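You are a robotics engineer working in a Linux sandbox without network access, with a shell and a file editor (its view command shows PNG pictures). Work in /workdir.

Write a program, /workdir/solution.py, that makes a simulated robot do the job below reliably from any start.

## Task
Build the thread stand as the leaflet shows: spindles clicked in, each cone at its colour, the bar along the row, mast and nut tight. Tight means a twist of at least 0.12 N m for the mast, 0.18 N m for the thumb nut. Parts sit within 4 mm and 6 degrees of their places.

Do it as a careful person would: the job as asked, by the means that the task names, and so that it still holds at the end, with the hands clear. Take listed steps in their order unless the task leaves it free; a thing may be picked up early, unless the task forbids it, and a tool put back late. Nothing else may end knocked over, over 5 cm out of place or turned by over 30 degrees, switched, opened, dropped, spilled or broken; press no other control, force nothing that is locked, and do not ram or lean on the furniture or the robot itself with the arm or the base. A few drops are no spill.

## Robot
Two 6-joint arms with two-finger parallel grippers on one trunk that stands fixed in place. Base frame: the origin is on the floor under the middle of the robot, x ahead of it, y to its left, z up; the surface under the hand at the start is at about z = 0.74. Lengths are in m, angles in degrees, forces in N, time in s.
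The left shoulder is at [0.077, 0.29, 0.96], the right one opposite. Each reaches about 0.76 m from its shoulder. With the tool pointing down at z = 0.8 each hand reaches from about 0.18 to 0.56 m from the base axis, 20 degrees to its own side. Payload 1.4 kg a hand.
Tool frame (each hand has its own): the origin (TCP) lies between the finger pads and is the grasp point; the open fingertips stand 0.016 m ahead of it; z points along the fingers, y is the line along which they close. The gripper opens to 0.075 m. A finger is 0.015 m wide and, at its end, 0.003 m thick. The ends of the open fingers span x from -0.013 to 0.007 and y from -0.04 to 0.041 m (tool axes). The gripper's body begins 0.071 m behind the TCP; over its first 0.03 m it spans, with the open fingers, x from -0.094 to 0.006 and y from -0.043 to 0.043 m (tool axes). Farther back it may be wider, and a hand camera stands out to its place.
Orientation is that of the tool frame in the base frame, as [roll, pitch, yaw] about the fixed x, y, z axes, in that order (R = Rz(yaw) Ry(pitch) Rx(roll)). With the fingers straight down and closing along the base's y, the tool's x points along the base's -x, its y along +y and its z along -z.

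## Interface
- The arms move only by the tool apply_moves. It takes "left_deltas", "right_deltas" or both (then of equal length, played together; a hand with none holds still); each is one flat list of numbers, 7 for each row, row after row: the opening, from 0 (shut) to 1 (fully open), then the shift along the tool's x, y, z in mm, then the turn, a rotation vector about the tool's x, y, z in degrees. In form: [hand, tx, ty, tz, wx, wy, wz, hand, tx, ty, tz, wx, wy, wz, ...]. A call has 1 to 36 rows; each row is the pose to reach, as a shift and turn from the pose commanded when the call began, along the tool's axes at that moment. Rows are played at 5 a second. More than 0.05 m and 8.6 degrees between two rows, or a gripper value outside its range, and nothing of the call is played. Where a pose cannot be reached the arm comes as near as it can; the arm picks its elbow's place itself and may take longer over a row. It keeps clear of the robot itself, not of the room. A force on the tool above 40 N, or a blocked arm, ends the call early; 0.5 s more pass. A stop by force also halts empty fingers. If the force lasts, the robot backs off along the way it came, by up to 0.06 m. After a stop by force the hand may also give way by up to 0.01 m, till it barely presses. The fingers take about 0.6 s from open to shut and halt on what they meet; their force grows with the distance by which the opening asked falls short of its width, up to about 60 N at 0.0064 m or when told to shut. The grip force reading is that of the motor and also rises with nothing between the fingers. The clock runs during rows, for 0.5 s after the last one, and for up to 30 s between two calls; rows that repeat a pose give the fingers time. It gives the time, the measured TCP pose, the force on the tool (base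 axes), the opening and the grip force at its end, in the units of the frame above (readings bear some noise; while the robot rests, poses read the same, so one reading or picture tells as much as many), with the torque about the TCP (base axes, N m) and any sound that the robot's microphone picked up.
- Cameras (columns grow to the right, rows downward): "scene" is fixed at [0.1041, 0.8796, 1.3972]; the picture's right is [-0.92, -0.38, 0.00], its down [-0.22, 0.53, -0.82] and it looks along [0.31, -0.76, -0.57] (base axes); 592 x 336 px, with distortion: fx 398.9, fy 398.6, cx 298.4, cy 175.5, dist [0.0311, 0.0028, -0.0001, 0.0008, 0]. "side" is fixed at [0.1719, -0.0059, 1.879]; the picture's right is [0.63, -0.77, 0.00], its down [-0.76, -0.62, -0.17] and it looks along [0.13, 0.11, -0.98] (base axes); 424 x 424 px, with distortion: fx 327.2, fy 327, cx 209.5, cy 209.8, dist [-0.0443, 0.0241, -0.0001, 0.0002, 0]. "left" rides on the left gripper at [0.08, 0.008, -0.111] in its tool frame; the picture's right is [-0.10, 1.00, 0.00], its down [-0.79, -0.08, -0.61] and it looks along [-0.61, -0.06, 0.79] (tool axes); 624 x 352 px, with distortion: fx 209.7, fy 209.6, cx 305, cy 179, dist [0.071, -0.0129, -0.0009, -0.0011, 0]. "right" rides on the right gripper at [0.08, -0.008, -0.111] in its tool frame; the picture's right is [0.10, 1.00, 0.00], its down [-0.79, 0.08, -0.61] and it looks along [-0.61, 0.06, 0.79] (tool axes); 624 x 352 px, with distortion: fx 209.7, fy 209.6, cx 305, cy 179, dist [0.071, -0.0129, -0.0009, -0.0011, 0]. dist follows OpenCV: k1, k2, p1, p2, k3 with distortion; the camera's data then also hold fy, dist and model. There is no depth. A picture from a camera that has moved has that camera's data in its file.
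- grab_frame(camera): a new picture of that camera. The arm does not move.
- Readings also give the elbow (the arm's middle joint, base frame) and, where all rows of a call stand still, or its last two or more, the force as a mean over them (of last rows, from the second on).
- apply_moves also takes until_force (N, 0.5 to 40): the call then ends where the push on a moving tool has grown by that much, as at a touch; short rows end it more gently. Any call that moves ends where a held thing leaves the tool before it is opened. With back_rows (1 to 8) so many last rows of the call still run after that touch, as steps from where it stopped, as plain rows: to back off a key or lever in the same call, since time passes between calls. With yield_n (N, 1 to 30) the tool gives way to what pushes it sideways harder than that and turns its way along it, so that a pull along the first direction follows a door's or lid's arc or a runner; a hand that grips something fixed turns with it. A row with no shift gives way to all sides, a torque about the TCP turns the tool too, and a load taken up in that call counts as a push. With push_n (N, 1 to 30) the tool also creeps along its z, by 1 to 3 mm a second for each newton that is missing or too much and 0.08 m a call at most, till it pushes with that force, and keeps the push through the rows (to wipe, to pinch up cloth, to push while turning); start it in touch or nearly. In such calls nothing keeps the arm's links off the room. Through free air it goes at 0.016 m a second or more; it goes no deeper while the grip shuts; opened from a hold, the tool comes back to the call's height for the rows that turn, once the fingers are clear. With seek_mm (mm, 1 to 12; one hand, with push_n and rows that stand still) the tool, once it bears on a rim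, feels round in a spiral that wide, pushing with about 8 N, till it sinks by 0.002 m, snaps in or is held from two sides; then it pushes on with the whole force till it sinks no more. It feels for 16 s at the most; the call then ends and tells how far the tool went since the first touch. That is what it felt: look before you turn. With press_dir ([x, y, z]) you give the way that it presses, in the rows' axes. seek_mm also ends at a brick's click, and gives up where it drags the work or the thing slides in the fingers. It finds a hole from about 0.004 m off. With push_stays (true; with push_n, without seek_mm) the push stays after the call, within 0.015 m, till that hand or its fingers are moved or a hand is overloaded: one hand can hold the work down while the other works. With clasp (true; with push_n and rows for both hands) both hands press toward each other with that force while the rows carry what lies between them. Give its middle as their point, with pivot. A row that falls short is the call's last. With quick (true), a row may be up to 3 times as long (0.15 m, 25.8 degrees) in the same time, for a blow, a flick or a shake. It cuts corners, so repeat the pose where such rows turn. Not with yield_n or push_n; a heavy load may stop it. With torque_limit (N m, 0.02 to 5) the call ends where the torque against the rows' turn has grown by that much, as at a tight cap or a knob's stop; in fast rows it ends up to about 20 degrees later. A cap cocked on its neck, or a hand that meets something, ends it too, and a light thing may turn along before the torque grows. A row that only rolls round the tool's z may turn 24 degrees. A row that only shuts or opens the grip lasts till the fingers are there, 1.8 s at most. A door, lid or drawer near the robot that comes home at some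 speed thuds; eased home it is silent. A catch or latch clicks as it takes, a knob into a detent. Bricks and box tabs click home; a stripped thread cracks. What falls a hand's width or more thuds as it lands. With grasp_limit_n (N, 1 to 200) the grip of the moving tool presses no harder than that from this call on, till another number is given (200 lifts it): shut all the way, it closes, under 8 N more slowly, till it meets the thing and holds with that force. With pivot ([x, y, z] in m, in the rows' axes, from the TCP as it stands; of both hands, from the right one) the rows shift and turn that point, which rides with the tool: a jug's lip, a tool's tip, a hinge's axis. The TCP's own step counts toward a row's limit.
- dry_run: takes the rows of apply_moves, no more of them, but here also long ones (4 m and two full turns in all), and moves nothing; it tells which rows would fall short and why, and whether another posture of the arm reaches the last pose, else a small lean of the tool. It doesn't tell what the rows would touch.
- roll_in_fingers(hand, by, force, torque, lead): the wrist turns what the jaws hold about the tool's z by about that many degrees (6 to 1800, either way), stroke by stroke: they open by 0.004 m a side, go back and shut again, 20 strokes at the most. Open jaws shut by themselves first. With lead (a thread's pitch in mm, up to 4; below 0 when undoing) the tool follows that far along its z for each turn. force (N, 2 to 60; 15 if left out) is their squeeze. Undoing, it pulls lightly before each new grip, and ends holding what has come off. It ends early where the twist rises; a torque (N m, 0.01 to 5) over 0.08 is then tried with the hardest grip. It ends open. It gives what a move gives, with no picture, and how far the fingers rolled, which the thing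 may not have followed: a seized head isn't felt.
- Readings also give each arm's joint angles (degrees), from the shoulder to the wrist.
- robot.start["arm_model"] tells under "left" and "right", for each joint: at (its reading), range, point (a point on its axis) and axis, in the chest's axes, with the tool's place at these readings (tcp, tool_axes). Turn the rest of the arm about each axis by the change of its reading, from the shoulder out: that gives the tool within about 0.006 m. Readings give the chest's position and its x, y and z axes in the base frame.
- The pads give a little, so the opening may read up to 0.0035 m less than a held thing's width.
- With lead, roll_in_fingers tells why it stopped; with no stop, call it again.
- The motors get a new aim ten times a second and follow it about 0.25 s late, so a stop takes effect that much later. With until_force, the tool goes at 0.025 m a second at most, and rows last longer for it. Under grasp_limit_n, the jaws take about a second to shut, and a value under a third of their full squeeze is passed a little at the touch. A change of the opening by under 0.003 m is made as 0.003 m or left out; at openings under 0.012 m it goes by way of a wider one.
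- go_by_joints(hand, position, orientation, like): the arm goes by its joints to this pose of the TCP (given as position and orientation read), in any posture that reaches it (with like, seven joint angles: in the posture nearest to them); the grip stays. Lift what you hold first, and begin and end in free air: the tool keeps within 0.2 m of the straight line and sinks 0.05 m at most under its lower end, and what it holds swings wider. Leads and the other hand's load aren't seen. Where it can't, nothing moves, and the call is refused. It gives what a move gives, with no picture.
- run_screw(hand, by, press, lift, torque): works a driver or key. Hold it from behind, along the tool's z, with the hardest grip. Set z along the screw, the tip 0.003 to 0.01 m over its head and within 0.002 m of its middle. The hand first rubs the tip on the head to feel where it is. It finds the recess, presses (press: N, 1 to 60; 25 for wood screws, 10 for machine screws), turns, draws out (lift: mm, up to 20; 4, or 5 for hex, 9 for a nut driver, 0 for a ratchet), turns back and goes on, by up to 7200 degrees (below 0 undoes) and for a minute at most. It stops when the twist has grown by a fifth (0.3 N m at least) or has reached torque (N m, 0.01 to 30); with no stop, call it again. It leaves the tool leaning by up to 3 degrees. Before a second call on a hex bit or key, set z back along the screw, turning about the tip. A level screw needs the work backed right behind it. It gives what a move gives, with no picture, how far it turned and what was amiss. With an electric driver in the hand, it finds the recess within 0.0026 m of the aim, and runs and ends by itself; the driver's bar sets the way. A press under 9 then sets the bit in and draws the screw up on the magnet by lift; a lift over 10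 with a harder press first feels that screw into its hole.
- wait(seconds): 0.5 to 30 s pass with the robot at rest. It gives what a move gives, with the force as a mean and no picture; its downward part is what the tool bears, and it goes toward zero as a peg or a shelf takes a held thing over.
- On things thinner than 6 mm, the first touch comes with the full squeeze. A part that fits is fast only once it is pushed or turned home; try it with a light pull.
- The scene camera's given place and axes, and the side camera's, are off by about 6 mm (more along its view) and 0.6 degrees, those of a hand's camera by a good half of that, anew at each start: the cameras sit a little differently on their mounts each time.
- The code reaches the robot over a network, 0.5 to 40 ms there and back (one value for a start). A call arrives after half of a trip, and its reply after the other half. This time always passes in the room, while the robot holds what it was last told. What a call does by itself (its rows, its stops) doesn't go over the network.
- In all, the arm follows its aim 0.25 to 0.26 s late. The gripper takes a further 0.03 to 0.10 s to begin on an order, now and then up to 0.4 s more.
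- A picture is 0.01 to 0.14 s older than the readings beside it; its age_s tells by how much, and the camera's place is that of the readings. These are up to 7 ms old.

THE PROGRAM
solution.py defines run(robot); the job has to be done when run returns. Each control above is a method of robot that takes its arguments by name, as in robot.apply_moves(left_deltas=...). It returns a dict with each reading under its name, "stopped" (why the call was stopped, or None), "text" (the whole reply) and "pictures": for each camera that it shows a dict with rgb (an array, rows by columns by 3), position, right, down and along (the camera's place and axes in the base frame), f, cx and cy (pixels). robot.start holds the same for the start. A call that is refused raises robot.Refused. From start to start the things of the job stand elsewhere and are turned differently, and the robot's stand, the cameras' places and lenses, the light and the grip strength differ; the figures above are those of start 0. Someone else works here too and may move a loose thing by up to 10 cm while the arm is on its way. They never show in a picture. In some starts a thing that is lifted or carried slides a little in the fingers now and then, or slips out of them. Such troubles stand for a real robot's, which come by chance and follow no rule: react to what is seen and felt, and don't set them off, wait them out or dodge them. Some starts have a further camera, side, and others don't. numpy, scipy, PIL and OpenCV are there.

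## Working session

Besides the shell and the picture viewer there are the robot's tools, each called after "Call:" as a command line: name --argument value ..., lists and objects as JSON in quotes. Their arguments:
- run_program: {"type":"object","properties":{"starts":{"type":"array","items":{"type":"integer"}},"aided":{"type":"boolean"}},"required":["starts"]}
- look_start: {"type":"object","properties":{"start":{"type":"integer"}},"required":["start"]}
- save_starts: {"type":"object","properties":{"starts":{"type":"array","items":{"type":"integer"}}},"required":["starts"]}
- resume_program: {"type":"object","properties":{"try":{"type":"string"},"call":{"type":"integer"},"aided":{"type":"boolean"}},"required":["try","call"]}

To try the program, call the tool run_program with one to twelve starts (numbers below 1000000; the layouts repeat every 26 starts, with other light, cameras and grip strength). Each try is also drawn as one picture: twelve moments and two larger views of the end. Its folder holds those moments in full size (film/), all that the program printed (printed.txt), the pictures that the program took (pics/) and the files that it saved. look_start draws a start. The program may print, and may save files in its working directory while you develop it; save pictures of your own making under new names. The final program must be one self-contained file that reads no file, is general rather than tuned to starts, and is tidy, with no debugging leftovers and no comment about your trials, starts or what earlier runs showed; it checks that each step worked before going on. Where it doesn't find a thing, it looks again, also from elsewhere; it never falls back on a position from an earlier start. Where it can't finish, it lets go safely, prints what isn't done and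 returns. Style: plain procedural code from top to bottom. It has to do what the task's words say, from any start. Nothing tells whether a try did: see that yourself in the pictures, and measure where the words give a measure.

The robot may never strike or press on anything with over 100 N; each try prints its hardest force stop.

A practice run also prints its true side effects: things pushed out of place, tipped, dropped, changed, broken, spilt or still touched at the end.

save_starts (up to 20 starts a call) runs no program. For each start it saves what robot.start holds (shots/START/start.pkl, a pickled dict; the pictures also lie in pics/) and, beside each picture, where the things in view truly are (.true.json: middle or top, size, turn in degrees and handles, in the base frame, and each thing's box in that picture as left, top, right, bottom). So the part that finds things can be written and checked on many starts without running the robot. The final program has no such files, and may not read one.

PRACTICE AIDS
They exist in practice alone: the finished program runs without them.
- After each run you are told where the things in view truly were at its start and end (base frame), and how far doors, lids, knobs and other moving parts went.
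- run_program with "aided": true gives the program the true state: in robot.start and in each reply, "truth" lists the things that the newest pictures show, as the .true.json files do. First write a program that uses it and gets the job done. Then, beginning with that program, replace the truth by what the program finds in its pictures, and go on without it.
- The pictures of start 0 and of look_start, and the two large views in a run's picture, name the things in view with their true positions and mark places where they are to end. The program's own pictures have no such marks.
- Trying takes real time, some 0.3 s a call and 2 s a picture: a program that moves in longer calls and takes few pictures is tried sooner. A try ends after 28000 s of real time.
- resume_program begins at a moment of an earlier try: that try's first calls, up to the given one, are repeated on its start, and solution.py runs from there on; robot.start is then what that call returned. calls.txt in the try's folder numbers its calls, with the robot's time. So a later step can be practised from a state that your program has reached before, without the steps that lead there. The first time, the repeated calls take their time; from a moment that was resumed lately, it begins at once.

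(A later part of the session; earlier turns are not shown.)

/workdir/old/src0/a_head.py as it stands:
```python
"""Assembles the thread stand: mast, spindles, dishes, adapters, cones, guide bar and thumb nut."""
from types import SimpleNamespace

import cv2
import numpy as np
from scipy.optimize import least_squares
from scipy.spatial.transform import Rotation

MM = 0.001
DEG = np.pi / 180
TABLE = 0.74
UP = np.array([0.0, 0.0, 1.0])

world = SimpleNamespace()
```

```bash
cd /workdir; ls; wc -l src/*; cat build.py; cat src/a_head.py src/b_kin.py src/c_motion.py
```

```text
an1.py
an2.py
an3.py
basefit.py
brief.sh
build.py
cal2.py
calfit.py
cam.py
carve.py
col1.py
crop.py
e1.py
e10.py
e11.py
e12.py
e13.py
e14.py
e15.py
e2.py
e3.py
e4.py
e5.py
e6.py
e7.py
e8.py
e9.py
fake.py
fing.pkl
fing.py
hull0.npy
hull1.npy
kin.py
lay.py
lg.sh
lib0.py
lib1.py
meas.py
mk.py
models.pkl
mon.sh
mont.py
off.py
old
pics
plan.py
play.py
plot.py
rp.py
runs
shots
show.py
solution.py
src
start0
stiff.py
t1.py
t2.py
t3.py
t4.py
t5.py
t6.py
t7.py
t8.py
t9.py
t_s.py
t_survey.py
u1.py
u10.py
u11.py
u12.py
u13.py
u2.py
u3.py
u4.py
u5.py
u6.py
u7.py
u8.py
u9.py
v
   30 src/a_head.py
  138 src/b_kin.py
  140 src/c_motion.py
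  246 src/d_room.py
  256 src/e_sight.py
  124 src/f_find.py
  186 src/g_survey.py
  214 src/h_plan.py
  426 src/i_steps.py
  106 src/j_run.py
   55 src/x_dev.py
 1921 total
import sys,glob,os,re
mode=sys.argv[1]
files=sorted(glob.glob('/workdir/src/*.py'))
if mode=='final':
    src=''.join(open(f).read() for f in files if 'x_dev' not in f)
    src=''.join(l for l in src.splitlines(True) if not l.rstrip().endswith('# DEV'))
else:
    src=''.join(open(f).read() for f in files)
    if len(sys.argv)>2: src+=open(sys.argv[2]).read()
    else: src+='\nmain = run\n'
    src+='''

def run(robot):
    try: main(robot)
    except BaseException: say(traceback.format_exc()); raise
    finally: flush()
'''
compile(src,'solution.py','exec')
open('/workdir/solution.py','w').write(src);print(len(src.splitlines()),'lines')
"""Builds the thread stand: mast, spindles, dishes, adapters, cones, guide bar and thumb nut.

The hand cameras survey the table and calibrate both arms on the base plate. Each part is then
found by its outline, gripped, measured in the fingers, steered to its seat by sight and checked.
Lengths are in m and angles in rad, except in the tables of shapes, which are in mm.
"""
from types import SimpleNamespace

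import cv2
import numpy as np
from scipy.optimize import linear_sum_assignment
from scipy.sparse.csgraph import dijkstra
from scipy.spatial import ConvexHull, cKDTree
from scipy.spatial.transform import Rotation

MM = 0.001
DEG = np.pi / 180
TABLE = 0.74
WIDEST = 0.075
UP = np.array([0.0, 0.0, 1.0])

world = SimpleNamespace()


class Setback(Exception):
    """A step did not go as planned, and things may not be where they were."""


class Miss(Setback):
    """A part did not go onto its seat; it is still in the fingers."""


# ---------------------------------------------------------------- kinematics

JOINTS = [0, 1, 3, 4, 5, 6]
FLEX = np.array([0, 0.11, 0.11, 0.55, 0.8, 0]) * DEG
LINK_MASS = [1.2, 1.0, 0.4, 0.4, 0.7]


def unit(v):
    return v / (np.linalg.norm(v, axis=-1, keepdims=True) + 1e-12)


def apply(R, v):
    return np.einsum('...ij,...j->...i', R, v)


def turn(vector):
    return Rotation.from_rotvec(vector).as_matrix()


def turn_between(R, target):
    return Rotation.from_matrix(target @ np.swapaxes(R, -1, -2)).as_rotvec()


def facing(yaw, pitch):
    """Tool axes with the jaws level, heading along yaw, the fingers raised from straight down by pitch."""
    yaw, pitch = np.broadcast_arrays(yaw, pitch)
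    cy, sy, cp, sp = np.cos(yaw), np.sin(yaw), np.cos(pitch), np.sin(pitch)
    return np.stack([np.stack([-cy * cp, -sy * cp, -sp], -1), np.stack([-sy, cy, 0 * cy], -1),
                     np.stack([cy * sp, sy * sp, -cp], -1)], -1)


def chain(arm, q):
    """Tool place and axes, and each joint's axis and point, for one or many sets of joint angles."""
    q = np.asarray(q)
    R = np.broadcast_to(np.eye(3), q.shape[:-1] + (3, 3))
    t = np.zeros(q.shape[:-1] + (3,))
    sine, versine = np.sin(q - arm.at)[..., None, None], 1 - np.cos(q - arm.at)[..., None, None]
    axes, points = [], []
    for j in range(6):
        axes.append(R @ arm.axis[j])
        points.append(R @ arm.point[j] + t)
        R = R @ (np.eye(3) + sine[..., j, :, :] * arm.skew[j] + versine[..., j, :, :] * arm.skew2[j])
        t = points[j] - R @ arm.point[j]
    return R @ arm.tcp + t, R @ arm.tool, np.stack(axes, -2), np.stack(points, -2)


def jacobian(place, axes, points):
    return np.swapaxes(np.concatenate([np.cross(axes, place[..., None, :] - points), axes], -1), -1, -2)


def sag(arm, q):
    """How far the joints bend beyond their readings under the arm's own weight."""
    p, R, axes, points = chain(arm, q)
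    middles = [(points[..., 1, :] + points[..., 2, :]) / 2, (points[..., 2, :] + points[..., 3, :]) / 2,
               points[..., 4, :], points[..., 5, :], p + R @ [-0.04, 0, -0.1]]
    torque = np.zeros(np.shape(q))
    for k, (middle, mass) in enumerate(zip(middles, LINK_MASS)):
        lever = np.cross(middle[..., None, :] - points, -9.81 * mass * UP)
        torque[..., :k + 2] += (axes * lever).sum(-1)[..., :k + 2]
    return FLEX * torque


def tool_pose(arm, q=None):
    """Where the tool truly is at these joint readings, by the calibrated model."""
    q = arm.q if q is None else q
    p, R, _, _ = chain(arm, q + arm.zero + sag(arm, q))
    return p + arm.shift, R


def solve(arm, place, R, seed=None):
    """Joint readings that truly put the tool at one or many poses, and which of them are within reach."""
    shape = np.broadcast_shapes(np.shape(place)[:-1], np.shape(R)[:-2])
    place = np.broadcast_to(place - arm.shift, shape + (3,)).reshape(-1, 3)
    R = np.broadcast_to(R, shape + (3, 3)).reshape(-1, 3, 3)
    if seed is None:
        wrist = place - 0.15 * R[:, :, 2] - arm.point[0]
        seed = np.tile(np.array([0, 30, 85, 45, 90, 0]) * DEG, (len(place), 1))
        seed[:, 0] = np.arctan2(wrist[:, 1], wrist[:, 0]) * np.sign(arm.axis[0, 2])
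    else:
        seed = np.broadcast_to(seed + arm.zero, shape + (6,)).reshape(-1, 6)
    q = seed.copy()
    weight = np.array([1, 1, 1, 0.2, 0.2, 0.2])
    miss = np.ones(len(q))
    busy = np.arange(len(q))
    for _ in range(22):
        p, axes_now, axes, points = chain(arm, q[busy])
        error = np.concatenate([place[busy] - p, turn_between(axes_now, R[busy])], -1) * weight
        miss[busy] = np.linalg.norm(error, axis=1)
        going = miss[busy] > 2e-5
        if not going.any():
            break
        J = (jacobian(p, axes, points) * weight[:, None])[going]
        Jt = np.swapaxes(J, 1, 2)
        step = np.linalg.solve(Jt @ J + 5e-5 * np.eye(6), Jt @ error[going][..., None])[..., 0]
        busy = busy[going]
        q[busy] += step * np.minimum(1, 0.5 / np.abs(step).max(1, keepdims=True))
        q[busy] = np.clip(q[busy], arm.low - 0.1, arm.high + 0.1)
    q = q - arm.zero
    q = q - sag(arm, q - sag(arm, q))
    ok = (miss < 2e-4) & (q > arm.low).all(1) & (q < arm.high).all(1)
    return q.reshape(shape + (6,)), ok.reshape(shape)


def make_arm(name):
    start = world.robot.start
    model = start['arm_model'][name]
    chest = np.array(start['chest position'])
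    axis = unit(np.array(model['axis'], float)[JOINTS])
    skew = np.array([np.cross(np.eye(3), a) for a in axis])
    limits = np.array(model['range'])[JOINTS] * DEG
    left, _, right = np.linalg.svd(np.array(model['tool_axes']).T)
    arm = SimpleNamespace(
        name=name, at=np.array(model['at'])[JOINTS] * DEG, axis=axis, skew=skew, skew2=skew @ skew,
        point=np.array(model['point'])[JOINTS] + chest, tcp=np.array(model['tcp']) + chest, tool=left @ right,
        low=limits[:, 0] + 5 * DEG, high=limits[:, 1] - 5 * DEG, zero=np.zeros(6), shift=np.zeros(3),
        lag=np.zeros((2, 6)), opening=WIDEST, load=None, stance=None)
    arm.high[2] = min(arm.high[2], 170 * DEG)
    take_readings(arm, start)
    arm.aim = arm.q.copy()
    return arm


def take_readings(arm, reply):
    """Keeps the arm's readings; the joint angles are sharpened with the finer reading of the pose."""
    read = np.array(reply[arm.name + '_joint angles'])[JOINTS] * DEG
    R_read = Rotation.from_euler('xyz', reply[arm.name + '_orientation'], degrees=True).as_matrix()
    p, R, axes, points = chain(arm, read)
    J = jacobian(p, axes, points)
    weight = np.array([10, 10, 10, 1, 1, 1.0])
    error = np.r_[reply[arm.name + '_position'] - p, turn_between(R, R_read)]
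    arm.q = read + np.linalg.lstsq(np.vstack([J * weight[:, None], np.eye(6)]),
                                   np.r_[error * weight, np.zeros(6)], rcond=None)[0]
    arm.wrench = np.r_[reply[arm.name + '_wrist_force'], reply[arm.name + '_moment']]
    arm.width = reply[arm.name + '_width']
    if arm.stance is None or np.abs(arm.q - arm.stance.q).max() > 0.03 * DEG or arm.width != arm.stance.width:
        arm.stance = SimpleNamespace(arm=arm, q=arm.q, width=arm.width, play=np.zeros(6))


# ---------------------------------------------------------------- motion

FRICTION = np.array([0.55, 0.45, 1.12, 1.45, 1.05, 0.95]) * DEG
FRICTION_PER_SAG = np.array([0, 1.23, 0, 0, 0, 0])
BIAS = np.array([0, -0.2, -0.17, 0, 0, 0]) * DEG
STIFFNESS = np.array([80, 80, 80, 18, 18, 18.0])


def note(reply):
    for arm in world.arms:
        take_readings(arm, reply)
    world.heard += [sound for sound in ('snap', 'click') if sound in reply['text'].partition('heard')[2]]
    world.clock = reply['clock']  # DEV
    dev_reply(reply)  # DEV


def resync(arm):
    """Makes the commanded pose the measured one."""
    p, R, _, _ = chain(arm, arm.q)
    aim = arm.q.copy()
    try:
        note(world.robot.go_by_joints(
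            hand=arm.name, position=p.tolist(), like=np.insert(aim / DEG, 2, 0).tolist(),
            orientation=Rotation.from_matrix(R).as_euler('xyz', degrees=True).tolist()))
        arm.aim = aim
    except world.robot.Refused as refusal:
        print(f'the {arm.name} arm keeps its aim: {refusal}')


def play(arm, commands, **limits):
    """Sends joint commands as rows of tool moves, with the fingers at arm.opening."""
    commands = np.vstack([arm.aim, commands])
    p, R, _, _ = chain(arm, commands)
    counts = np.maximum(np.linalg.norm(np.diff(p, axis=0), axis=1) / 0.046,
                        np.linalg.norm(turn_between(R[:-1], R[1:]), axis=1) / (8.2 * DEG)).astype(int) + 1
    commands = np.vstack([np.linspace(a, b, n + 1)[1:] for a, b, n in zip(commands, commands[1:], counts)])
    for part in np.array_split(commands, (len(commands) + 35) // 36):
        p0, R0, _, _ = chain(arm, arm.aim)
        p, R, _, _ = chain(arm, part)
        rows = np.c_[np.full(len(part), np.clip(arm.opening / WIDEST, 0, 1)), (p - p0) @ R0 / MM,
                     Rotation.from_matrix(R0.T @ R).as_rotvec(degrees=True)]
        reply = world.robot.apply_moves(**{arm.name + '_deltas': rows.ravel().tolist()}, **limits)
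        note(reply)
        arm.aim = part[-1]
        if reply['stopped'] or 'out of reach' in reply['text']:
            arm.aim = arm.q.copy() if reply['stopped'] else arm.aim
            resync(arm)
            raise Setback(reply['stopped'] or f'the {arm.name} arm fell short')


def leads(arm, q):
    """How far the command has to be from each joint to move it down, and to move it up."""
    friction = FRICTION + FRICTION_PER_SAG * np.abs(sag(arm, q))
    return BIAS - friction + arm.lag[0], BIAS + friction + arm.lag[1]


def at_ease(arm, q):
    """The command under which the arm rests at q without pressing on anything."""
    return q + np.mean(leads(arm, q), axis=0)


def yield_under(arm, q, force):
    """How far the joints' springs have to be wound for the tool to exert this force."""
    p, _, axes, points = chain(arm, q)
    return force @ jacobian(p, axes, points)[..., :3, :] / STIFFNESS


def glide(arm, path, force=np.zeros(3), free=True, hold=2):
    """Follows a joint path with the command leading by each joint's friction, which free moves keep learning."""
    path = np.atleast_2d(path)
    steps = np.diff(np.vstack([arm.q, path]), axis=0)
    moving = np.abs(steps).sum(0) > 0.05 * DEG
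    down, up = leads(arm, path)
    wound = yield_under(arm, path, force)
    commands = path + wound + np.where(moving, np.where(steps > 0, up, down), (down + up) / 2)
    play(arm, [commands[0] - steps[0], *commands] + [commands[-1]] * hold + [at_ease(arm, path[-1]) + wound[-1]])
    if free:
        joints = np.flatnonzero(moving)
        arm.lag[(steps[-1, joints] > 0).astype(int), joints] += 0.3 * (path[-1] - arm.q)[joints]
        arm.lag = np.clip(arm.lag, -0.8 * DEG, 0.8 * DEG)


def follow(arm, place, R, **how):
    """Takes the tool through a row of nearby poses."""
    path, ok = solve(arm, place, R, arm.q)
    if not ok.all():
        raise Setback(f'the way is beyond the reach of the {arm.name} arm')
    glide(arm, path, **how)


def slide(arm, place, R, step=6 * MM, **how):
    """Moves the tool along a straight line."""
    p0, R0 = tool_pose(arm)
    swing = turn_between(R0, R)
    count = int(max(np.linalg.norm(place - p0), 0.1 * np.linalg.norm(swing)) / step) + 1
    share = np.linspace(0, 1, count + 1)[1:, None]
    follow(arm, p0 + (place - p0) * share, turn(swing * share) @ R0, **how)


def settle_at(arm, place, R, tolerance=1.2 * MM, step=6 * MM):
    """Slides to a pose in free air, and again while the readings are off."""
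    for _ in range(4):
        slide(arm, place, R, step)
        if np.linalg.norm(tool_pose(arm)[0] - place) < tolerance:
            break


def nudge(arm, change):
    """Moves single joints by a little while friction holds the others."""
    goal = arm.q + change
    extra = np.zeros(6)
    for _ in range(4):
        before = arm.q
        rest = np.where((change != 0) & (np.abs(goal - before) > 0.1 * DEG), goal - before, 0)
        if not rest.any():
            break
        down, up = leads(arm, before)
        resting = at_ease(arm, before + rest)
        play(arm, [resting + np.sign(rest) * ((up - down) / 2 + extra)] * 4 + [resting])
        extra += np.where(np.abs(arm.q - before) < 0.4 * np.abs(rest), 0.2 * DEG, 0)


def set_fingers(arm, opening, force=200):
    arm.opening = opening
    play(arm, [at_ease(arm, arm.q)] * (4 if force == 200 else 8), grasp_limit_n=force)


def move_through(arm, postures):
    """Goes from posture to posture, easing in and out of each."""
    path = []
    for a, b in zip([arm.q] + postures, postures):
        p, R, _, _ = chain(arm, np.linspace(a, b, 9))
        count = int(max(np.linalg.norm(np.diff(p, axis=0), axis=1).sum() / 0.028,
                        np.linalg.norm(turn_between(R[:-1], R[1:]), axis=1).sum() / (5 * DEG),
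                        np.abs(b - a).max() / (5 * DEG))) + 2
        share = np.linspace(0, 1, count + 1)[1:, None]
        path.append(a + (b - a) * (share - 0.08 * np.sin(2 * np.pi * share)))
    glide(arm, np.vstack(path))
```

```bash
cd /workdir; cat src/d_room.py src/e_sight.py
```

```text
# ---------------------------------------------------------------- the things and the room they take

SEATS = np.array([[-140, 5.2, 0], [-56, 5.2, 0], [56, 5.2, 0], [140, 5.2, 0]]) * MM
MIDDLE = np.array([0, 5.2, 0]) * MM
COLOURS = ['yellow', 'orange', 'teal', 'purple']


def solid(corners):
    corners = np.array(corners, float) * MM
    planes = np.unique(ConvexHull(corners).equations.round(7), axis=0)
    return SimpleNamespace(planes=planes, low=corners.min(0), high=corners.max(0))


def drum(r0, r1, z0, z1, x=0, y=0):
    return solid([(x + r * np.cos(a), y + r * np.sin(a), z)
                  for r, z in ((r0, z0), (r1, z1)) for a in np.arange(12) * 30 * DEG])


def block(x0, x1, y0, y1, z0, z1):
    return solid([(x, y, z) for x in (x0, x1) for y in (y0, y1) for z in (z0, z1)])


def finger(side, levels):
    return solid([(x, side * y, z) for z, back, thickness in levels for x in (6, back) for y in (0, thickness)])


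def beads(a, b, radius, count):
    return np.c_[np.linspace(a, b, count), np.full(count, radius)] * MM


SOLIDS = {
    'base': [block(-180, 180, -50, 50, 0, 13)] + [drum(12, 12, 13, 28.5, x, 5.2) for x in (-140, -56, 0, 56, 140)],
    'rack': [block(-115, 115, -30, 30, 0, 22)],
    'rest': [block(-101, 101, -20, 20, 0, 12)],
    'spindle': [drum(3.5, 3.5, 0, 99), drum(6.3, 6.3, 13, 15)],
    'mast': [drum(3.5, 3.5, 0, 11), drum(9.8, 9.8, 11, 18), drum(6, 6, 18, 185), drum(10.5, 10.5, 185, 211),
             drum(3, 3, 211, 230)],
    'dish': [drum(33, 33, 0, 4), drum(10, 10, 4, 15)],
    'adapter': [drum(18, 15, 0, 42)],
    'cone': [drum(30.5, 25, 8, 103), drum(18, 14.3, 0, 113)],
    'bar': [block(-158, 158, -9, 9, 0, 8)],
    'nut': [drum(6, 6, 0, 4), drum(12.2, 12.2, 4, 14)],
    'leaflet': [solid([(x, y, z) for x in (-220, 220) for y, z in ((0, 0), (110, 280), (300, 280), (300, 0))])],
    'zone': [block(0, 600, -900, 900, 0, 250), block(-250, 0, -900, 900, 0, 125)],
    'trunk': [block(-100, 150, -430, 430, 54, 114), block(-100, 150, -170, 170, 0, 54), block(-90, 30, -40, 40, 0, 1200),
              drum(42, 48, 114, 320, 62, 300), drum(42, 48, 114, 320, 62, -300)],
    'palm': [block(-96, 7, -43, 43, -86, -56), drum(29, 29, -240, -86, -44), block(-44, 106, -16, 16, -140, -112)],
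    **{name: [finger(side, [(16, -6, 3), (-20, -41, 15)]), finger(side, [(-20, -41, 15), (-58, -96, 29)])]
       for name, side in (('finger+', 1), ('finger-', -1))}}
LOAD_BEADS = {
    'spindle': beads((0, 0, 6), (0, 0, 95), 7, 9),
    'mast': beads((0, 0, 9), (0, 0, 222), 10, 15),
    'dish': np.vstack([beads((x, -y, 4), (x, y, 4), 9, 4) for x, y in ((-22, 13), (-8, 24), (8, 24), (22, 13))]),
    'adapter': beads((0, 0, 12), (0, 0, 30), 20, 2),
    'cone': beads((0, 0, 22), (0, 0, 88), 33, 4),
    'bar': beads((-152, 0, 4), (152, 0, 4), 11, 21),
    'nut': beads((0, 0, 7), (0, 0, 7), 13, 1)}
FINGER_BEADS = np.vstack([beads((6 - r, r, z), (back + r, r, z), r, count) for z, back, r, count in (
    (14, -7, 2, 3), (9, -12, 2.5, 3), (2, -18, 3.5, 3), (-6, -26, 5, 3), (-15, -36, 6.5, 3), (-25, -48, 9, 3),
    (-36, -63, 12, 3), (-50, -88, 14.5, 4))])
HAND_BEADS = np.vstack([beads((-81, y, -71), (-8, y, -71), 16, 5) for y in (-28, 0, 28)] + [
    beads((-83, -25, -96), (-83, 25, -96), 16, 3), beads((-44, 0, -105), (-44, 0, -200), 33, 5),
    beads((0, 0, -124), (70, 0, -124), 13, 5), beads((90, 0, -124), (90, 0, -124), 22, 1)])
# What the controller keeps off the robot's body: the fully open hand with a margin.
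GUARD_BEADS = np.vstack([beads(a, b, 15, count) * [1, side, 1, 1] for side in (1, -1) for a, b, count in (
    ((5, 40, 14), (5, 45, -11), 3), ((5, 45, -11), (5, 62, -57), 4), ((-8, 40, 14), (-92, 62, -57), 9),
    ((5, 62, -57), (-92, 62, -57), 6), ((5, 62, -70), (-92, 62, -70), 6))] + [beads((0, 0, -124), (87, 0, -124), 31, 5)])


def make_thing(kind, place, R=np.eye(3), parent=None, colour=None):
    """A thing has its pose in its parent's axes: those of the room, of another thing or of an arm's tool."""
    return SimpleNamespace(kind=kind, colour=colour, parent=parent, place=np.array(place, float), R=R,
                           pivot=np.zeros(3), slack=np.zeros(6), bias=np.zeros(1), entered=False, home=False, dips=0)


def lever(point, axes):
    """The twists of shifts along these axes and of turns about them through a point."""
    return np.block([[axes, np.cross(point, axes.T).T], [np.zeros((3, 3)), axes]])


def frame(thing, stances=None):
    """A thing's place and axes in the room, and for each adjustable vector the twists by which it moves the thing."""
    if thing is None:
        return np.zeros(3), np.eye(3), []
    if hasattr(thing, 'stance'):
        stance = stances[thing.name] if stances else thing.stance
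        p, R, axes, points = chain(thing, stance.q + stance.play + thing.zero + sag(thing, stance.q))
        joints = np.vstack([np.cross(points + thing.shift, axes).T, axes.T])
        return p + thing.shift, R, [(stance.play, joints), (thing.zero, joints), (thing.shift, np.eye(6, 3))]
    p, R, levers = frame(thing.parent, stances)
    pivot = p + R @ (thing.place + thing.R @ thing.pivot)
    R = R @ thing.R
    turned = R @ turn(thing.slack[3:])
    return pivot + R @ thing.slack[:3] - turned @ thing.pivot, turned, levers + [(thing.slack, lever(pivot, R))]


def place_of(thing):
    return frame(thing)[0]


def yaw_of(R):
    return np.arctan2(R[1, 0] - R[0, 1], R[0, 0] + R[1, 1])


def put(thing, place, R, parent=None):
    """Sets a thing's pose, given in the room's axes, and what carries it from now on."""
    p0, R0, _ = frame(parent)
    thing.parent, thing.place, thing.R = parent, R0.T @ (place - p0), R0.T @ R
    thing.slack[:] = 0


def things_of(kind):
    return [thing for thing in world.things if thing.kind == kind]


def other_arm(arm):
    return world.arms[arm is world.arms[0]]


def arm_beads(arm, q, width, load=None):
    """Spheres that cover the hand, its load and the arm, the upper arm last: centres (n, m, 3) and radii (m)."""
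    p, R, _, points = chain(arm, q + arm.zero + sag(arm, q))
    p, points = p + arm.shift, points + arm.shift
    jaw = FINGER_BEADS + [0, width / 2, 0, 0]
    local = [jaw, jaw * [1, -1, 1, 1], HAND_BEADS]
    if load is not None:
        (p_load, R_load, _), (p_tool, R_tool, _) = frame(load), frame(arm)
        own = LOAD_BEADS[load.kind]
        local.append(np.c_[(own[:, :3] @ R_load.T + p_load - p_tool) @ R_tool, own[:, 3]])
    local = np.vstack(local)
    centres, radii = [p[:, None] + local[:, :3] @ np.swapaxes(R, 1, 2)], [local[:, 3]]
    wrist = p + R @ [-0.044, 0, -0.166]
    for a, b, radius, count in ((wrist, wrist + 1.6 * (points[:, 4] - wrist), 0.036, 3),
                                (points[:, 4], points[:, 3], 0.042, 3), (points[:, 3], points[:, 2], 0.045, 7),
                                (points[:, 2], points[:, 1], 0.045, 6)):
        centres.append(np.linspace(a, b, count, axis=1))
        radii.append(np.full(count, radius))
    return np.concatenate(centres, 1), np.concatenate(radii)


def gaps_to(thing, centres, radii):
    """How far each sphere is from a thing, up to 0.05 m."""
    p, R, _ = frame(thing)
    gaps = np.full(centres.shape[:-1], 0.05)
    radii = np.broadcast_to(radii, gaps.shape)
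    solids = SOLIDS[thing.kind]
    low, high = np.min([s.low for s in solids], 0), np.max([s.high for s in solids], 0)
    middle, half = p + R @ (low + high) / 2, np.abs(R) @ (high - low) / 2 + 0.04
    near = np.abs(centres[..., 2] - middle[2]) < half[2] + radii
    near[near] = (np.abs(centres[near] - middle) < half + radii[near][:, None]).all(1)
    local = (centres[near] - p) @ R
    gaps[near] = np.min([(local @ s.planes[:, :3].T + s.planes[:, 3]).max(1) for s in solids], 0) - radii[near]
    return gaps


def clearance(arm, q, width, load=None, ignore=(), mind_other=True):
    """The smallest gap between the arm and anything else, for each of these postures."""
    centres, radii = arm_beads(arm, q, width, load)
    upper = centres[:, -6:]
    gaps = np.full(centres.shape[:2], 0.05)
    if mind_other:
        other = other_arm(arm)
        theirs, their_radii = arm_beads(other, other.q[None], other.width, other.load)
        distance, index = cKDTree(theirs[0]).query(centres, distance_upper_bound=0.17)
        gaps = np.minimum(gaps, distance - np.append(their_radii, 0)[index] - radii - 0.025)
    gaps, centres, radii = np.minimum(gaps[:, :-6], gaps[:, -6:].min(1, keepdims=True)), centres[:, :-6], radii[:-6]
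    gaps = np.minimum(gaps, centres[..., 2] - radii - TABLE + 10 * MM * (radii < 4 * MM))
    gaps = np.minimum(gaps, gaps_to(world.trunk, centres, radii + 4 * MM))
    for thing in world.things:
        if thing is not arm.load and not any(thing is skipped for skipped in ignore):
            gaps = np.minimum(gaps, gaps_to(thing, centres, radii))
    camera = centres[:, 2 * len(FINGER_BEADS) + len(HAND_BEADS) - 1, None]
    p, R, _, _ = chain(arm, q)
    guarded = gaps_to(world.trunk, p[:, None] + GUARD_BEADS[:, :3] @ np.swapaxes(R, 1, 2), GUARD_BEADS[:, 3])
    return np.min([gaps.min(1), guarded.min(1), np.linalg.norm(upper - camera, axis=2).min(1) - 0.08], 0)


def bearing(arm, place):
    """The heading from the arm's foot to a place."""
    return np.arctan2(place[..., 1] - arm.point[0, 1], place[..., 0] - arm.point[0, 0])


def wrist_is_safe(q):
    return np.abs(q[..., 4] - 90 * DEG) < 70 * DEG


def find_route(arm, goal, width, margin):
    """The shortest chain of postures to the goal that keeps a margin, checked lazily on a random roadmap."""
    ends = np.array([arm.q, goal])
    p, R = tool_pose(arm, ends)
    draw = world.random.uniform
    count = 160
    heading = draw(bearing(arm, p).min() - 0.4, bearing(arm, p).max() + 0.4, count)
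    spots = arm.point[0] + np.c_[np.cos(heading), np.sin(heading), np.zeros(count)] * draw(0.22, 0.58, (count, 1))
    spots[:, 2] = draw(0.9, 1.17, count)
    axes = facing(heading + draw(-0.9, 0.9, count), draw(0.1, 1.0, count))
    side = np.arange(count // 2) % 2
    spots[:len(side)] = p[side] + draw([-0.06, -0.06, 0], [0.06, 0.06, 0.16], (len(side), 3))
    axes[:len(side)] = turn(draw(-0.25, 0.25, (len(side), 3))) @ R[side]
    nodes, ok = solve(arm, spots, axes)
    nodes = nodes[ok & wrist_is_safe(nodes)]
    nodes = np.vstack([ends, nodes[clearance(arm, nodes, width, arm.load) > margin]])
    lengths = np.linalg.norm((nodes[:, None] - nodes) * [0.5, 0.5, 0.35, 0.22, 0.22, 0.15], axis=2)
    costs = lengths + 0.08
    end_gaps = clearance(arm, ends, width, arm.load)
    proven = set()
    for _ in range(250):
        total, before = dijkstra(costs, indices=0, return_predecessors=True)
        if not np.isfinite(total[1]):
            break
        route = [1]
        while route[0] != 0:
            route.insert(0, before[route[0]])
        for a, b in zip(route, route[1:]):
            if (a, b) not in proven:
                path = np.linspace(nodes[a], nodes[b], int(lengths[a, b] / 0.008) + 3)
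                away = np.linalg.norm(tool_pose(arm, path)[0][:, None] - p, axis=2)
                needed = np.minimum(margin, (end_gaps - 2 * MM + 0.15 * away).min(1))
                if (clearance(arm, path, width, arm.load) < needed).any():
                    costs[a, b] = costs[b, a] = 0
                    break
                proven.add((a, b))
        else:
            return list(nodes[route[1:]])
    return None


def travel(arm, goal, opening=None):
    """Goes to a posture round everything that is known."""
    arm.opening = arm.opening if opening is None else opening
    for margin in (0.028, 0.02, 0.013, 0.008):
        route = find_route(arm, goal, max(arm.width, arm.opening), margin)
        if route:
            return move_through(arm, route)
    raise Setback(f'the {arm.name} arm finds no free way')


def park(arm):
    """Takes the arm up and out to its own side."""
    side = np.sign(arm.point[0, 1])
    goal, _ = solve(arm, np.array([0.2, 0.58 * side, 1.09]), facing(60 * DEG * side, 25 * DEG))
    if np.abs(goal - arm.q).max() > 5 * DEG:
        travel(arm, goal)
        resync(arm)


# ---------------------------------------------------------------- pictures, and fitting outlines to them

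PLAY = np.array([0.15, 0.05, 0.05, 0.08, 0.2, 0.2]) * DEG
FINGER_EDGE = np.array([(-37.4, 1.3, -20), (-7.1, -0.1, 14.2), (4.6, 0.3, 16.2), (5.7, 2.6, 15.7), (5.8, 7.5, -11.8),
                        (5.9, 17, -35)]) * MM

# How red, green and blue step up from outside an edge to inside it; all zero where either way is possible.
STEPS = {'any': (0, 0, 0), 'dark': (-0.35, -0.35, -0.3), 'bright': (0.3, 0.3, 0.4), 'plate': (1, 0, -0.3),
         'wood': (1, 0, -0.8), 'brass': (0.6, 0.4, -1), 'yellow': (0.5, 0.5, -1), 'orange': (1, -0.5, -0.5),
         'teal': (-1, 0.5, 0.5), 'purple': (0.5, -1.2, 0.7)}
LABEL_STEPS = [(0.2, 0.2, -1), (0.5, -0.2, -0.8), (-1, 0, 0), (0, -1, 0)]

# Flat rectangles: step, middle x and y, half length, half width, height.
RECTANGLES = {
    'base': [(STEPS['plate'], 0, 0, 179.2, 49.6, 13)] + [
        (step, x, -39.3, 17.85, 6.85, 13) for step, x in zip(LABEL_STEPS, (-140, -56, 56, 140))],
    'rack': [(STEPS['wood'], 0, 0, 115, 30, 22)],
    'bar': [(STEPS['bright'], 0, 0, 158, 9, 8)]}
# Round bodies: step, radius and height below, radius and height above, which ends show, middle x and y.
ROUNDS = {
    'base': [('dark', 3.85, 28.5, 3.85, 28.5, 'both', x, 5.2) for x in (-140, -56, 0, 56, 140)],
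    'bar': [('dark', 3.5, 8, 3.5, 8, 'both', 0, 0)] + [('dark', 2, 8.5, 2, 8.5, 'both', x, 0) for x in (-140, -56, 56, 140)],
    'spindle': [('any', 3.5, 18, 3.5, 96.5, 'top', 0, 0), ('any', 6.3, 15, 6.3, 15, 'both', 0, 0),
                ('any', 3.6, 0.3, 3.6, 10, 'foot', 0, 0)],
    'mast': [('dark', 10.5, 185, 10.5, 211, 'both', 0, 0), ('any', 6, 24, 6, 180, '', 0, 0),
             ('any', 3, 215, 3, 229.5, 'top', 0, 0), ('any', 9.8, 11, 9.8, 17.8, 'both', 0, 0),
             ('any', 3.5, 0.3, 3.5, 9.5, 'foot', 0, 0)],
    'dish': [('dark', 33, 0, 33, 4, 'both', 0, 0)],
    'adapter': [('any', 17.5, 0, 14.5, 42, 'both', 0, 0), ('dark', 4, 42, 4, 42, 'both', 0, 0)],
    'cone': [('colour', 30.5, 8, 25, 103, 'both', 0, 0), ('dark', 12.3, 113, 12.3, 113, 'both', 0, 0)],
    'nut': [('brass', 12.2, 4, 12.2, 14, 'both', 0, 0)]}


def mount_camera(arm):
    picture = world.robot.start['pictures'][arm.name]
    p, R, _, _ = chain(arm, arm.q)
    left, _, right = np.linalg.svd(np.array([picture['right'], picture['down'], picture['along']]).T)
    arm.camera = make_thing('camera', R.T @ (picture['position'] - p), R.T @ left @ right, arm)
    arm.focal = np.array([picture['f'], picture.get('fy', picture['f'])])
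    arm.centre = np.array([picture['cx'], picture['cy']])
    arm.dist = np.array(picture.get('dist', np.zeros(5)))
    arm.gain = np.ones(3) / 150


def stances_now():
    return {arm.name: arm.stance for arm in world.arms}


def look(arm):
    reply = world.robot.grab_frame(camera=arm.name)
    view = SimpleNamespace(arm=arm, rgb=reply['pictures'][arm.name]['rgb'], stances=stances_now())
    dev_look(view, reply)  # DEV
    return view


def image_of(view):
    """The picture with the light and the colour cast evened out."""
    return (view.rgb * view.arm.gain).astype(np.float32)


def project(arm, points):
    """Pixels of points given in the camera's axes."""
    x, y = np.moveaxis(points[..., :2] / np.maximum(points[..., 2:], 0.2 * np.linalg.norm(points, axis=-1, keepdims=True)), -1, 0)
    k1, k2, p1, p2, _ = arm.dist
    r2 = np.minimum(x * x + y * y, 3.5)
    k = 1 + k1 * r2 + k2 * r2 * r2
    return np.stack([x * k + 2 * p1 * x * y + p2 * (r2 + 2 * x * x),
                     y * k + p1 * (r2 + 2 * y * y) + 2 * p2 * x * y], -1) * arm.focal + arm.centre


def sample(image, pixels):
    return cv2.remap(image, pixels.astype(np.float32), None, cv2.INTER_LINEAR, borderMode=cv2.BORDER_REPLICATE)


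def edge_piece(points, inside, step, eye):
    """Resamples a polyline every few pixels: rows of point, direction, a point inside the shape, colour step, weight."""
    along = np.r_[0, np.cumsum(np.linalg.norm(np.diff(unit(points - eye), axis=0), axis=1))]
    count = int(np.clip(along[-1] / 0.016, 2, 36))
    at = (np.arange(count) + 0.5)[:, None] / count * along[-1] + [-1e-4, 1e-4]
    before, after = np.stack([np.interp(at.T, along, column) for column in points.T], -1)
    return np.hstack([(before + after) / 2, unit(after - before), np.tile([*inside, *step, 1 / (1 + 0.1 * count)], (count, 1))])


def outline(thing, eye):
    """The edges that a thing shows to an eye, both in the thing's own axes."""
    pieces = []
    if thing.kind.startswith('finger'):
        edge = FINGER_EDGE * [1, 1 if thing.kind == 'finger+' else -1, 1]
        pieces += [edge_piece(edge[i:i + 2], edge[[0, 2, 5]].mean(0), STEPS['dark'], eye) for i in range(5)]
    for step, *size in RECTANGLES.get(thing.kind, []):
        x, y, length, width, z = np.array(size) * MM
        corners = [x, y, z] + np.array([[-1, -1, 0], [1, -1, 0], [1, 1, 0], [-1, 1, 0], [-1, -1, 0]]) * [length, width, 0]
        pieces += [edge_piece(np.linspace(a, b, 12), (x, y, z), step, eye) for a, b in zip(corners, corners[1:])]
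    for step, r0, z0, r1, z1, ends, x, y in ROUNDS.get(thing.kind, []):
        step = STEPS[thing.colour if step == 'colour' else step]
        r0, z0, r1, z1, x, y = np.array([r0, z0, r1, z1, x, y]) * MM
        heading = np.arctan2(eye[1] - y, eye[0] - x)
        radius_at_eye = r0 + (r1 - r0) * (eye[2] - z0) / max(z1 - z0, MM)
        half = np.arccos(np.clip(radius_at_eye / np.hypot(eye[0] - x, eye[1] - y), -0.95, 0.95))
        near, far = heading + np.linspace(-half, half, 17), heading + np.linspace(half, 2 * np.pi - half, 17)
        foot, top = (np.c_[x + r * np.cos(a), y + r * np.sin(a), np.full(17, z)] for r, z, a in (
            (r0, z0, near if eye[2] > z0 else far), (r1, z1, far if eye[2] > z1 else near)))
        lines = [foot] * (ends in ('foot', 'both')) + [top] * (ends in ('top', 'both'))
        if z1 - z0 > 5 * MM:
            lines += [np.linspace([x + r0 * np.cos(a), y + r0 * np.sin(a), z0],
                                  [x + r1 * np.cos(a), y + r1 * np.sin(a), z1], 12) for a in near[[0, -1]]]
        pieces += [edge_piece(line, (x, y, (z0 + z1) / 2), step, eye) for line in lines]
    return np.vstack(pieces)


def fingers_of(arm, width):
    return [make_thing(kind, [0, side * width / 2, 0], parent=arm) for kind, side in (('finger+', 1), ('finger-', -1))]


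def screens(arm, stances):
    """All that may stand in the way of this arm's camera, with its pose at these stances."""
    things = [thing for thing in world.things if thing.kind not in ('zone', 'leaflet')]
    things.append(make_thing('palm', np.zeros(3), parent=other_arm(arm)))
    for each in world.arms:
        things += fingers_of(each, stances[each.name].width)
    return [(thing, *frame(thing, stances)[:2]) for thing in things]


def hidden(points, eye, blockers, owner=None):
    """Which points cannot be seen from the eye; the thing that they belong to counts a little smaller."""
    covered = np.zeros(len(points), bool)
    stop = 1 - 6 * MM / np.linalg.norm(points - eye, axis=1)
    for thing, p, R in blockers:
        origin, rays = (eye - p) @ R, (points - eye) @ R
        margin = -0.8 * MM if thing is owner else 1.2 * MM
        for shape in SOLIDS[thing.kind]:
            rate = rays @ shape.planes[:, :3].T + 1e-12
            crossing = (margin - shape.planes[:, 3] - shape.planes[:, :3] @ origin) / rate
            covered |= np.where(rate < 0, crossing, 0).max(1) < np.minimum(np.where(rate > 0, crossing, 1).min(1), stop)
    return covered


def visible_edges(view, thing, blockers):
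    """A thing's edges in a picture: pixel, outward normal, colour step, and how twists shift them along the normal."""
    eye, axes, camera_levers = frame(view.arm.camera, view.stances)
    p, R, levers = frame(thing, view.stances)
    edges = outline(thing, (eye - p) @ R)
    points = edges[:, :3] @ R.T + p
    seen = (points - eye) @ axes
    pixels = project(view.arm, seen)
    ok = (pixels > 3).all(1) & (pixels < np.array(view.rgb.shape[1::-1]) - 4).all(1) & (seen[:, 2] > 0.03)
    if not thing.kind.startswith('finger'):
        ok[ok] = ~hidden(points[ok], eye, blockers, thing)
    edges, points, seen, pixels = edges[ok], points[ok], seen[ok], pixels[ok]
    slopes = (project(view.arm, seen[:, None] + 1e-5 * axes) - pixels[:, None]) / 1e-5
    normals = unit(np.einsum('nk,nkp->np', edges[:, 3:6] @ R.T, slopes))[:, ::-1] * [1, -1]
    pull = np.einsum('nkp,np->nk', slopes, normals)
    outward = np.sign((pull * ((edges[:, :3] - edges[:, 6:9]) @ R.T)).sum(1))[:, None]
    pull = pull * outward
    return SimpleNamespace(view=view, thing=thing, pixels=pixels, normals=normals * outward, steps=edges[:, 9:12],
                           weights=edges[:, 12], rows=np.c_[pull, np.cross(points, pull)],
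                           levers=levers + [(vector, -twists) for vector, twists in camera_levers])


def contrast(change, steps):
    signed = np.einsum('nsc,nc->ns', change, steps)
    return np.where(steps.any(1)[:, None], signed, 0.6 * np.linalg.norm(change, axis=2))


def nearest_edges(image, edges, reach):
    """How far along its normal each edge truly lies, and how sure that is."""
    places = np.arange(-reach - 1.5, reach + 1.51, 0.5)
    line = edges.pixels[:, None] + edges.normals[:, None] * places[:, None]
    across = edges.normals[:, None, ::-1] * [0.8, -0.8]
    colours = (sample(image, line - across) + sample(image, line) + sample(image, line + across)) / 3
    strength = contrast((colours[:, :-4] + colours[:, 1:-3] - colours[:, 3:-1] - colours[:, 4:]) / 2, edges.steps)
    middle = strength[:, 1:-1]
    peak = (middle >= strength[:, :-2]) & (middle > strength[:, 2:])
    best = np.argmax(peak * np.sqrt(np.clip(middle, 0, 0.4)) * (1 - 0.5 * (places[3:-3] / reach) ** 2), axis=1)
    row = np.arange(len(best))
    a, b, c = (strength[row, best + k] for k in range(3))
    offset = places[3:-3][best] + 0.25 * (c - a) / np.maximum(2 * b - a - c, 1e-6)
    sureness = peak[row, best] * np.clip((b - 0.02) / 0.06, 0, 1)
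    return np.where(sureness > 0, offset, 0), sureness


def best_shift(image, group, reach):
    """The shift in the picture that lays these edges on the most contrast."""
    pixels, normals, steps = (np.vstack([getattr(edges, name) for edges in group]) for name in ('pixels', 'normals', 'steps'))
    stride, gap = (1, 1.2) if reach < 20 else (2, 2)
    shifts = np.mgrid[-reach:reach + 1:stride, -reach:reach + 1:stride].reshape(2, -1).T
    moved = pixels[:, None] + shifts
    change = sample(image, moved - gap * normals[:, None]) - sample(image, moved + gap * normals[:, None])
    score = np.sqrt(np.clip(contrast(change, steps) - 0.02, 0, 0.25)).sum(0)
    return shifts[np.argmax(score * (1 - 0.12 * (shifts ** 2).sum(1) / reach ** 2))]


def root_of(thing):
    return root_of(thing.parent) if hasattr(thing.parent, 'kind') else thing


def fit(sightings, free, reaches=(12, 4, 2.5, 1.5, 1.5)):
    """Adjusts the free vectors, each given with its doubt, till the things' outlines lie on the pictures' edges.

    sightings are pairs of a view and the things to look for in it. A reach over 6 pixels shifts whole outlines.
    Returns the edges, each with how well the picture bears it out.
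    """
    dev_snapshot('fit', sightings, free, reaches)  # DEV
    free = list({id(vector): (vector, doubt) for vector, doubt in free}.values())
    ends = np.cumsum([0] + [len(vector) for vector, _ in free])
    columns = {id(vector): slice(a, b) for (vector, _), a, b in zip(free, ends, ends[1:])}
    firmness = 1 / np.concatenate([np.broadcast_to(doubt, len(vector)) for vector, doubt in free]) ** 2
    images = [image_of(view) for view, _ in sightings]
    for reach in reaches:
        found = []
        for (view, things), image in zip(sightings, images):
            blockers = screens(view.arm, view.stances)
            seen = [edges for edges in (visible_edges(view, thing, blockers) for thing in things) if len(edges.pixels)]
            shifts = {}
            for edges in seen:
                root = root_of(edges.thing)
                if reach <= 6:
                    edges.offset, edges.sureness = nearest_edges(image, edges, reach)
                    continue
                if id(root) not in shifts:
                    shifts[id(root)] = best_shift(image, [e for e in seen if root_of(e.thing) is root], reach)
                edges.offset, edges.sureness = edges.normals @ shifts[id(root)], np.full(len(edges.pixels), 0.03)
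            found += seen
        if not found:
            return []
        for edges in found:
            edges.offset = edges.offset - edges.thing.bias[0]
            edges.slopes = np.zeros((len(edges.rows), ends[-1]))
            for vector, effect in [(v, edges.rows @ twists) for v, twists in edges.levers] + [(edges.thing.bias, 1.0)]:
                if id(vector) in columns:
                    edges.slopes[:, columns[id(vector)]] += effect
        slopes = np.vstack([edges.slopes for edges in found])
        offsets = np.concatenate([edges.offset for edges in found])
        sureness = np.concatenate([edges.sureness * edges.weights for edges in found])
        now = np.concatenate([vector for vector, _ in free])
        change = np.zeros(len(now))
        for spread in np.array([2, 1, 0.5, 0.3, 0.3]) * reach:
            weighted = slopes.T * (sureness / 0.7 ** 2 / (1 + ((offsets - slopes @ change) / spread) ** 2))
            change = np.linalg.solve(weighted @ slopes + np.diag(firmness), weighted @ offsets - firmness * now)
        for vector, _ in free:
            vector += change[columns[id(vector)]]
    for edges in found:
        edges.borne = edges.sureness * (np.abs(edges.offset - edges.slopes @ change) < 0.8)
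    return found


def support(found, thing, view=None):
    """The share of a thing's visible outline that the pictures bear out."""
    borne = [edges.borne for edges in found if edges.thing is thing and (view is None or edges.view is view)]
    return sum(b.sum() for b in borne) / (sum(len(b) for b in borne) + 6)


def in_sight(found, thing, views):
    return any(len(edges.pixels) > 30 for edges in found if edges.thing is thing and any(edges.view is view for view in views))
```

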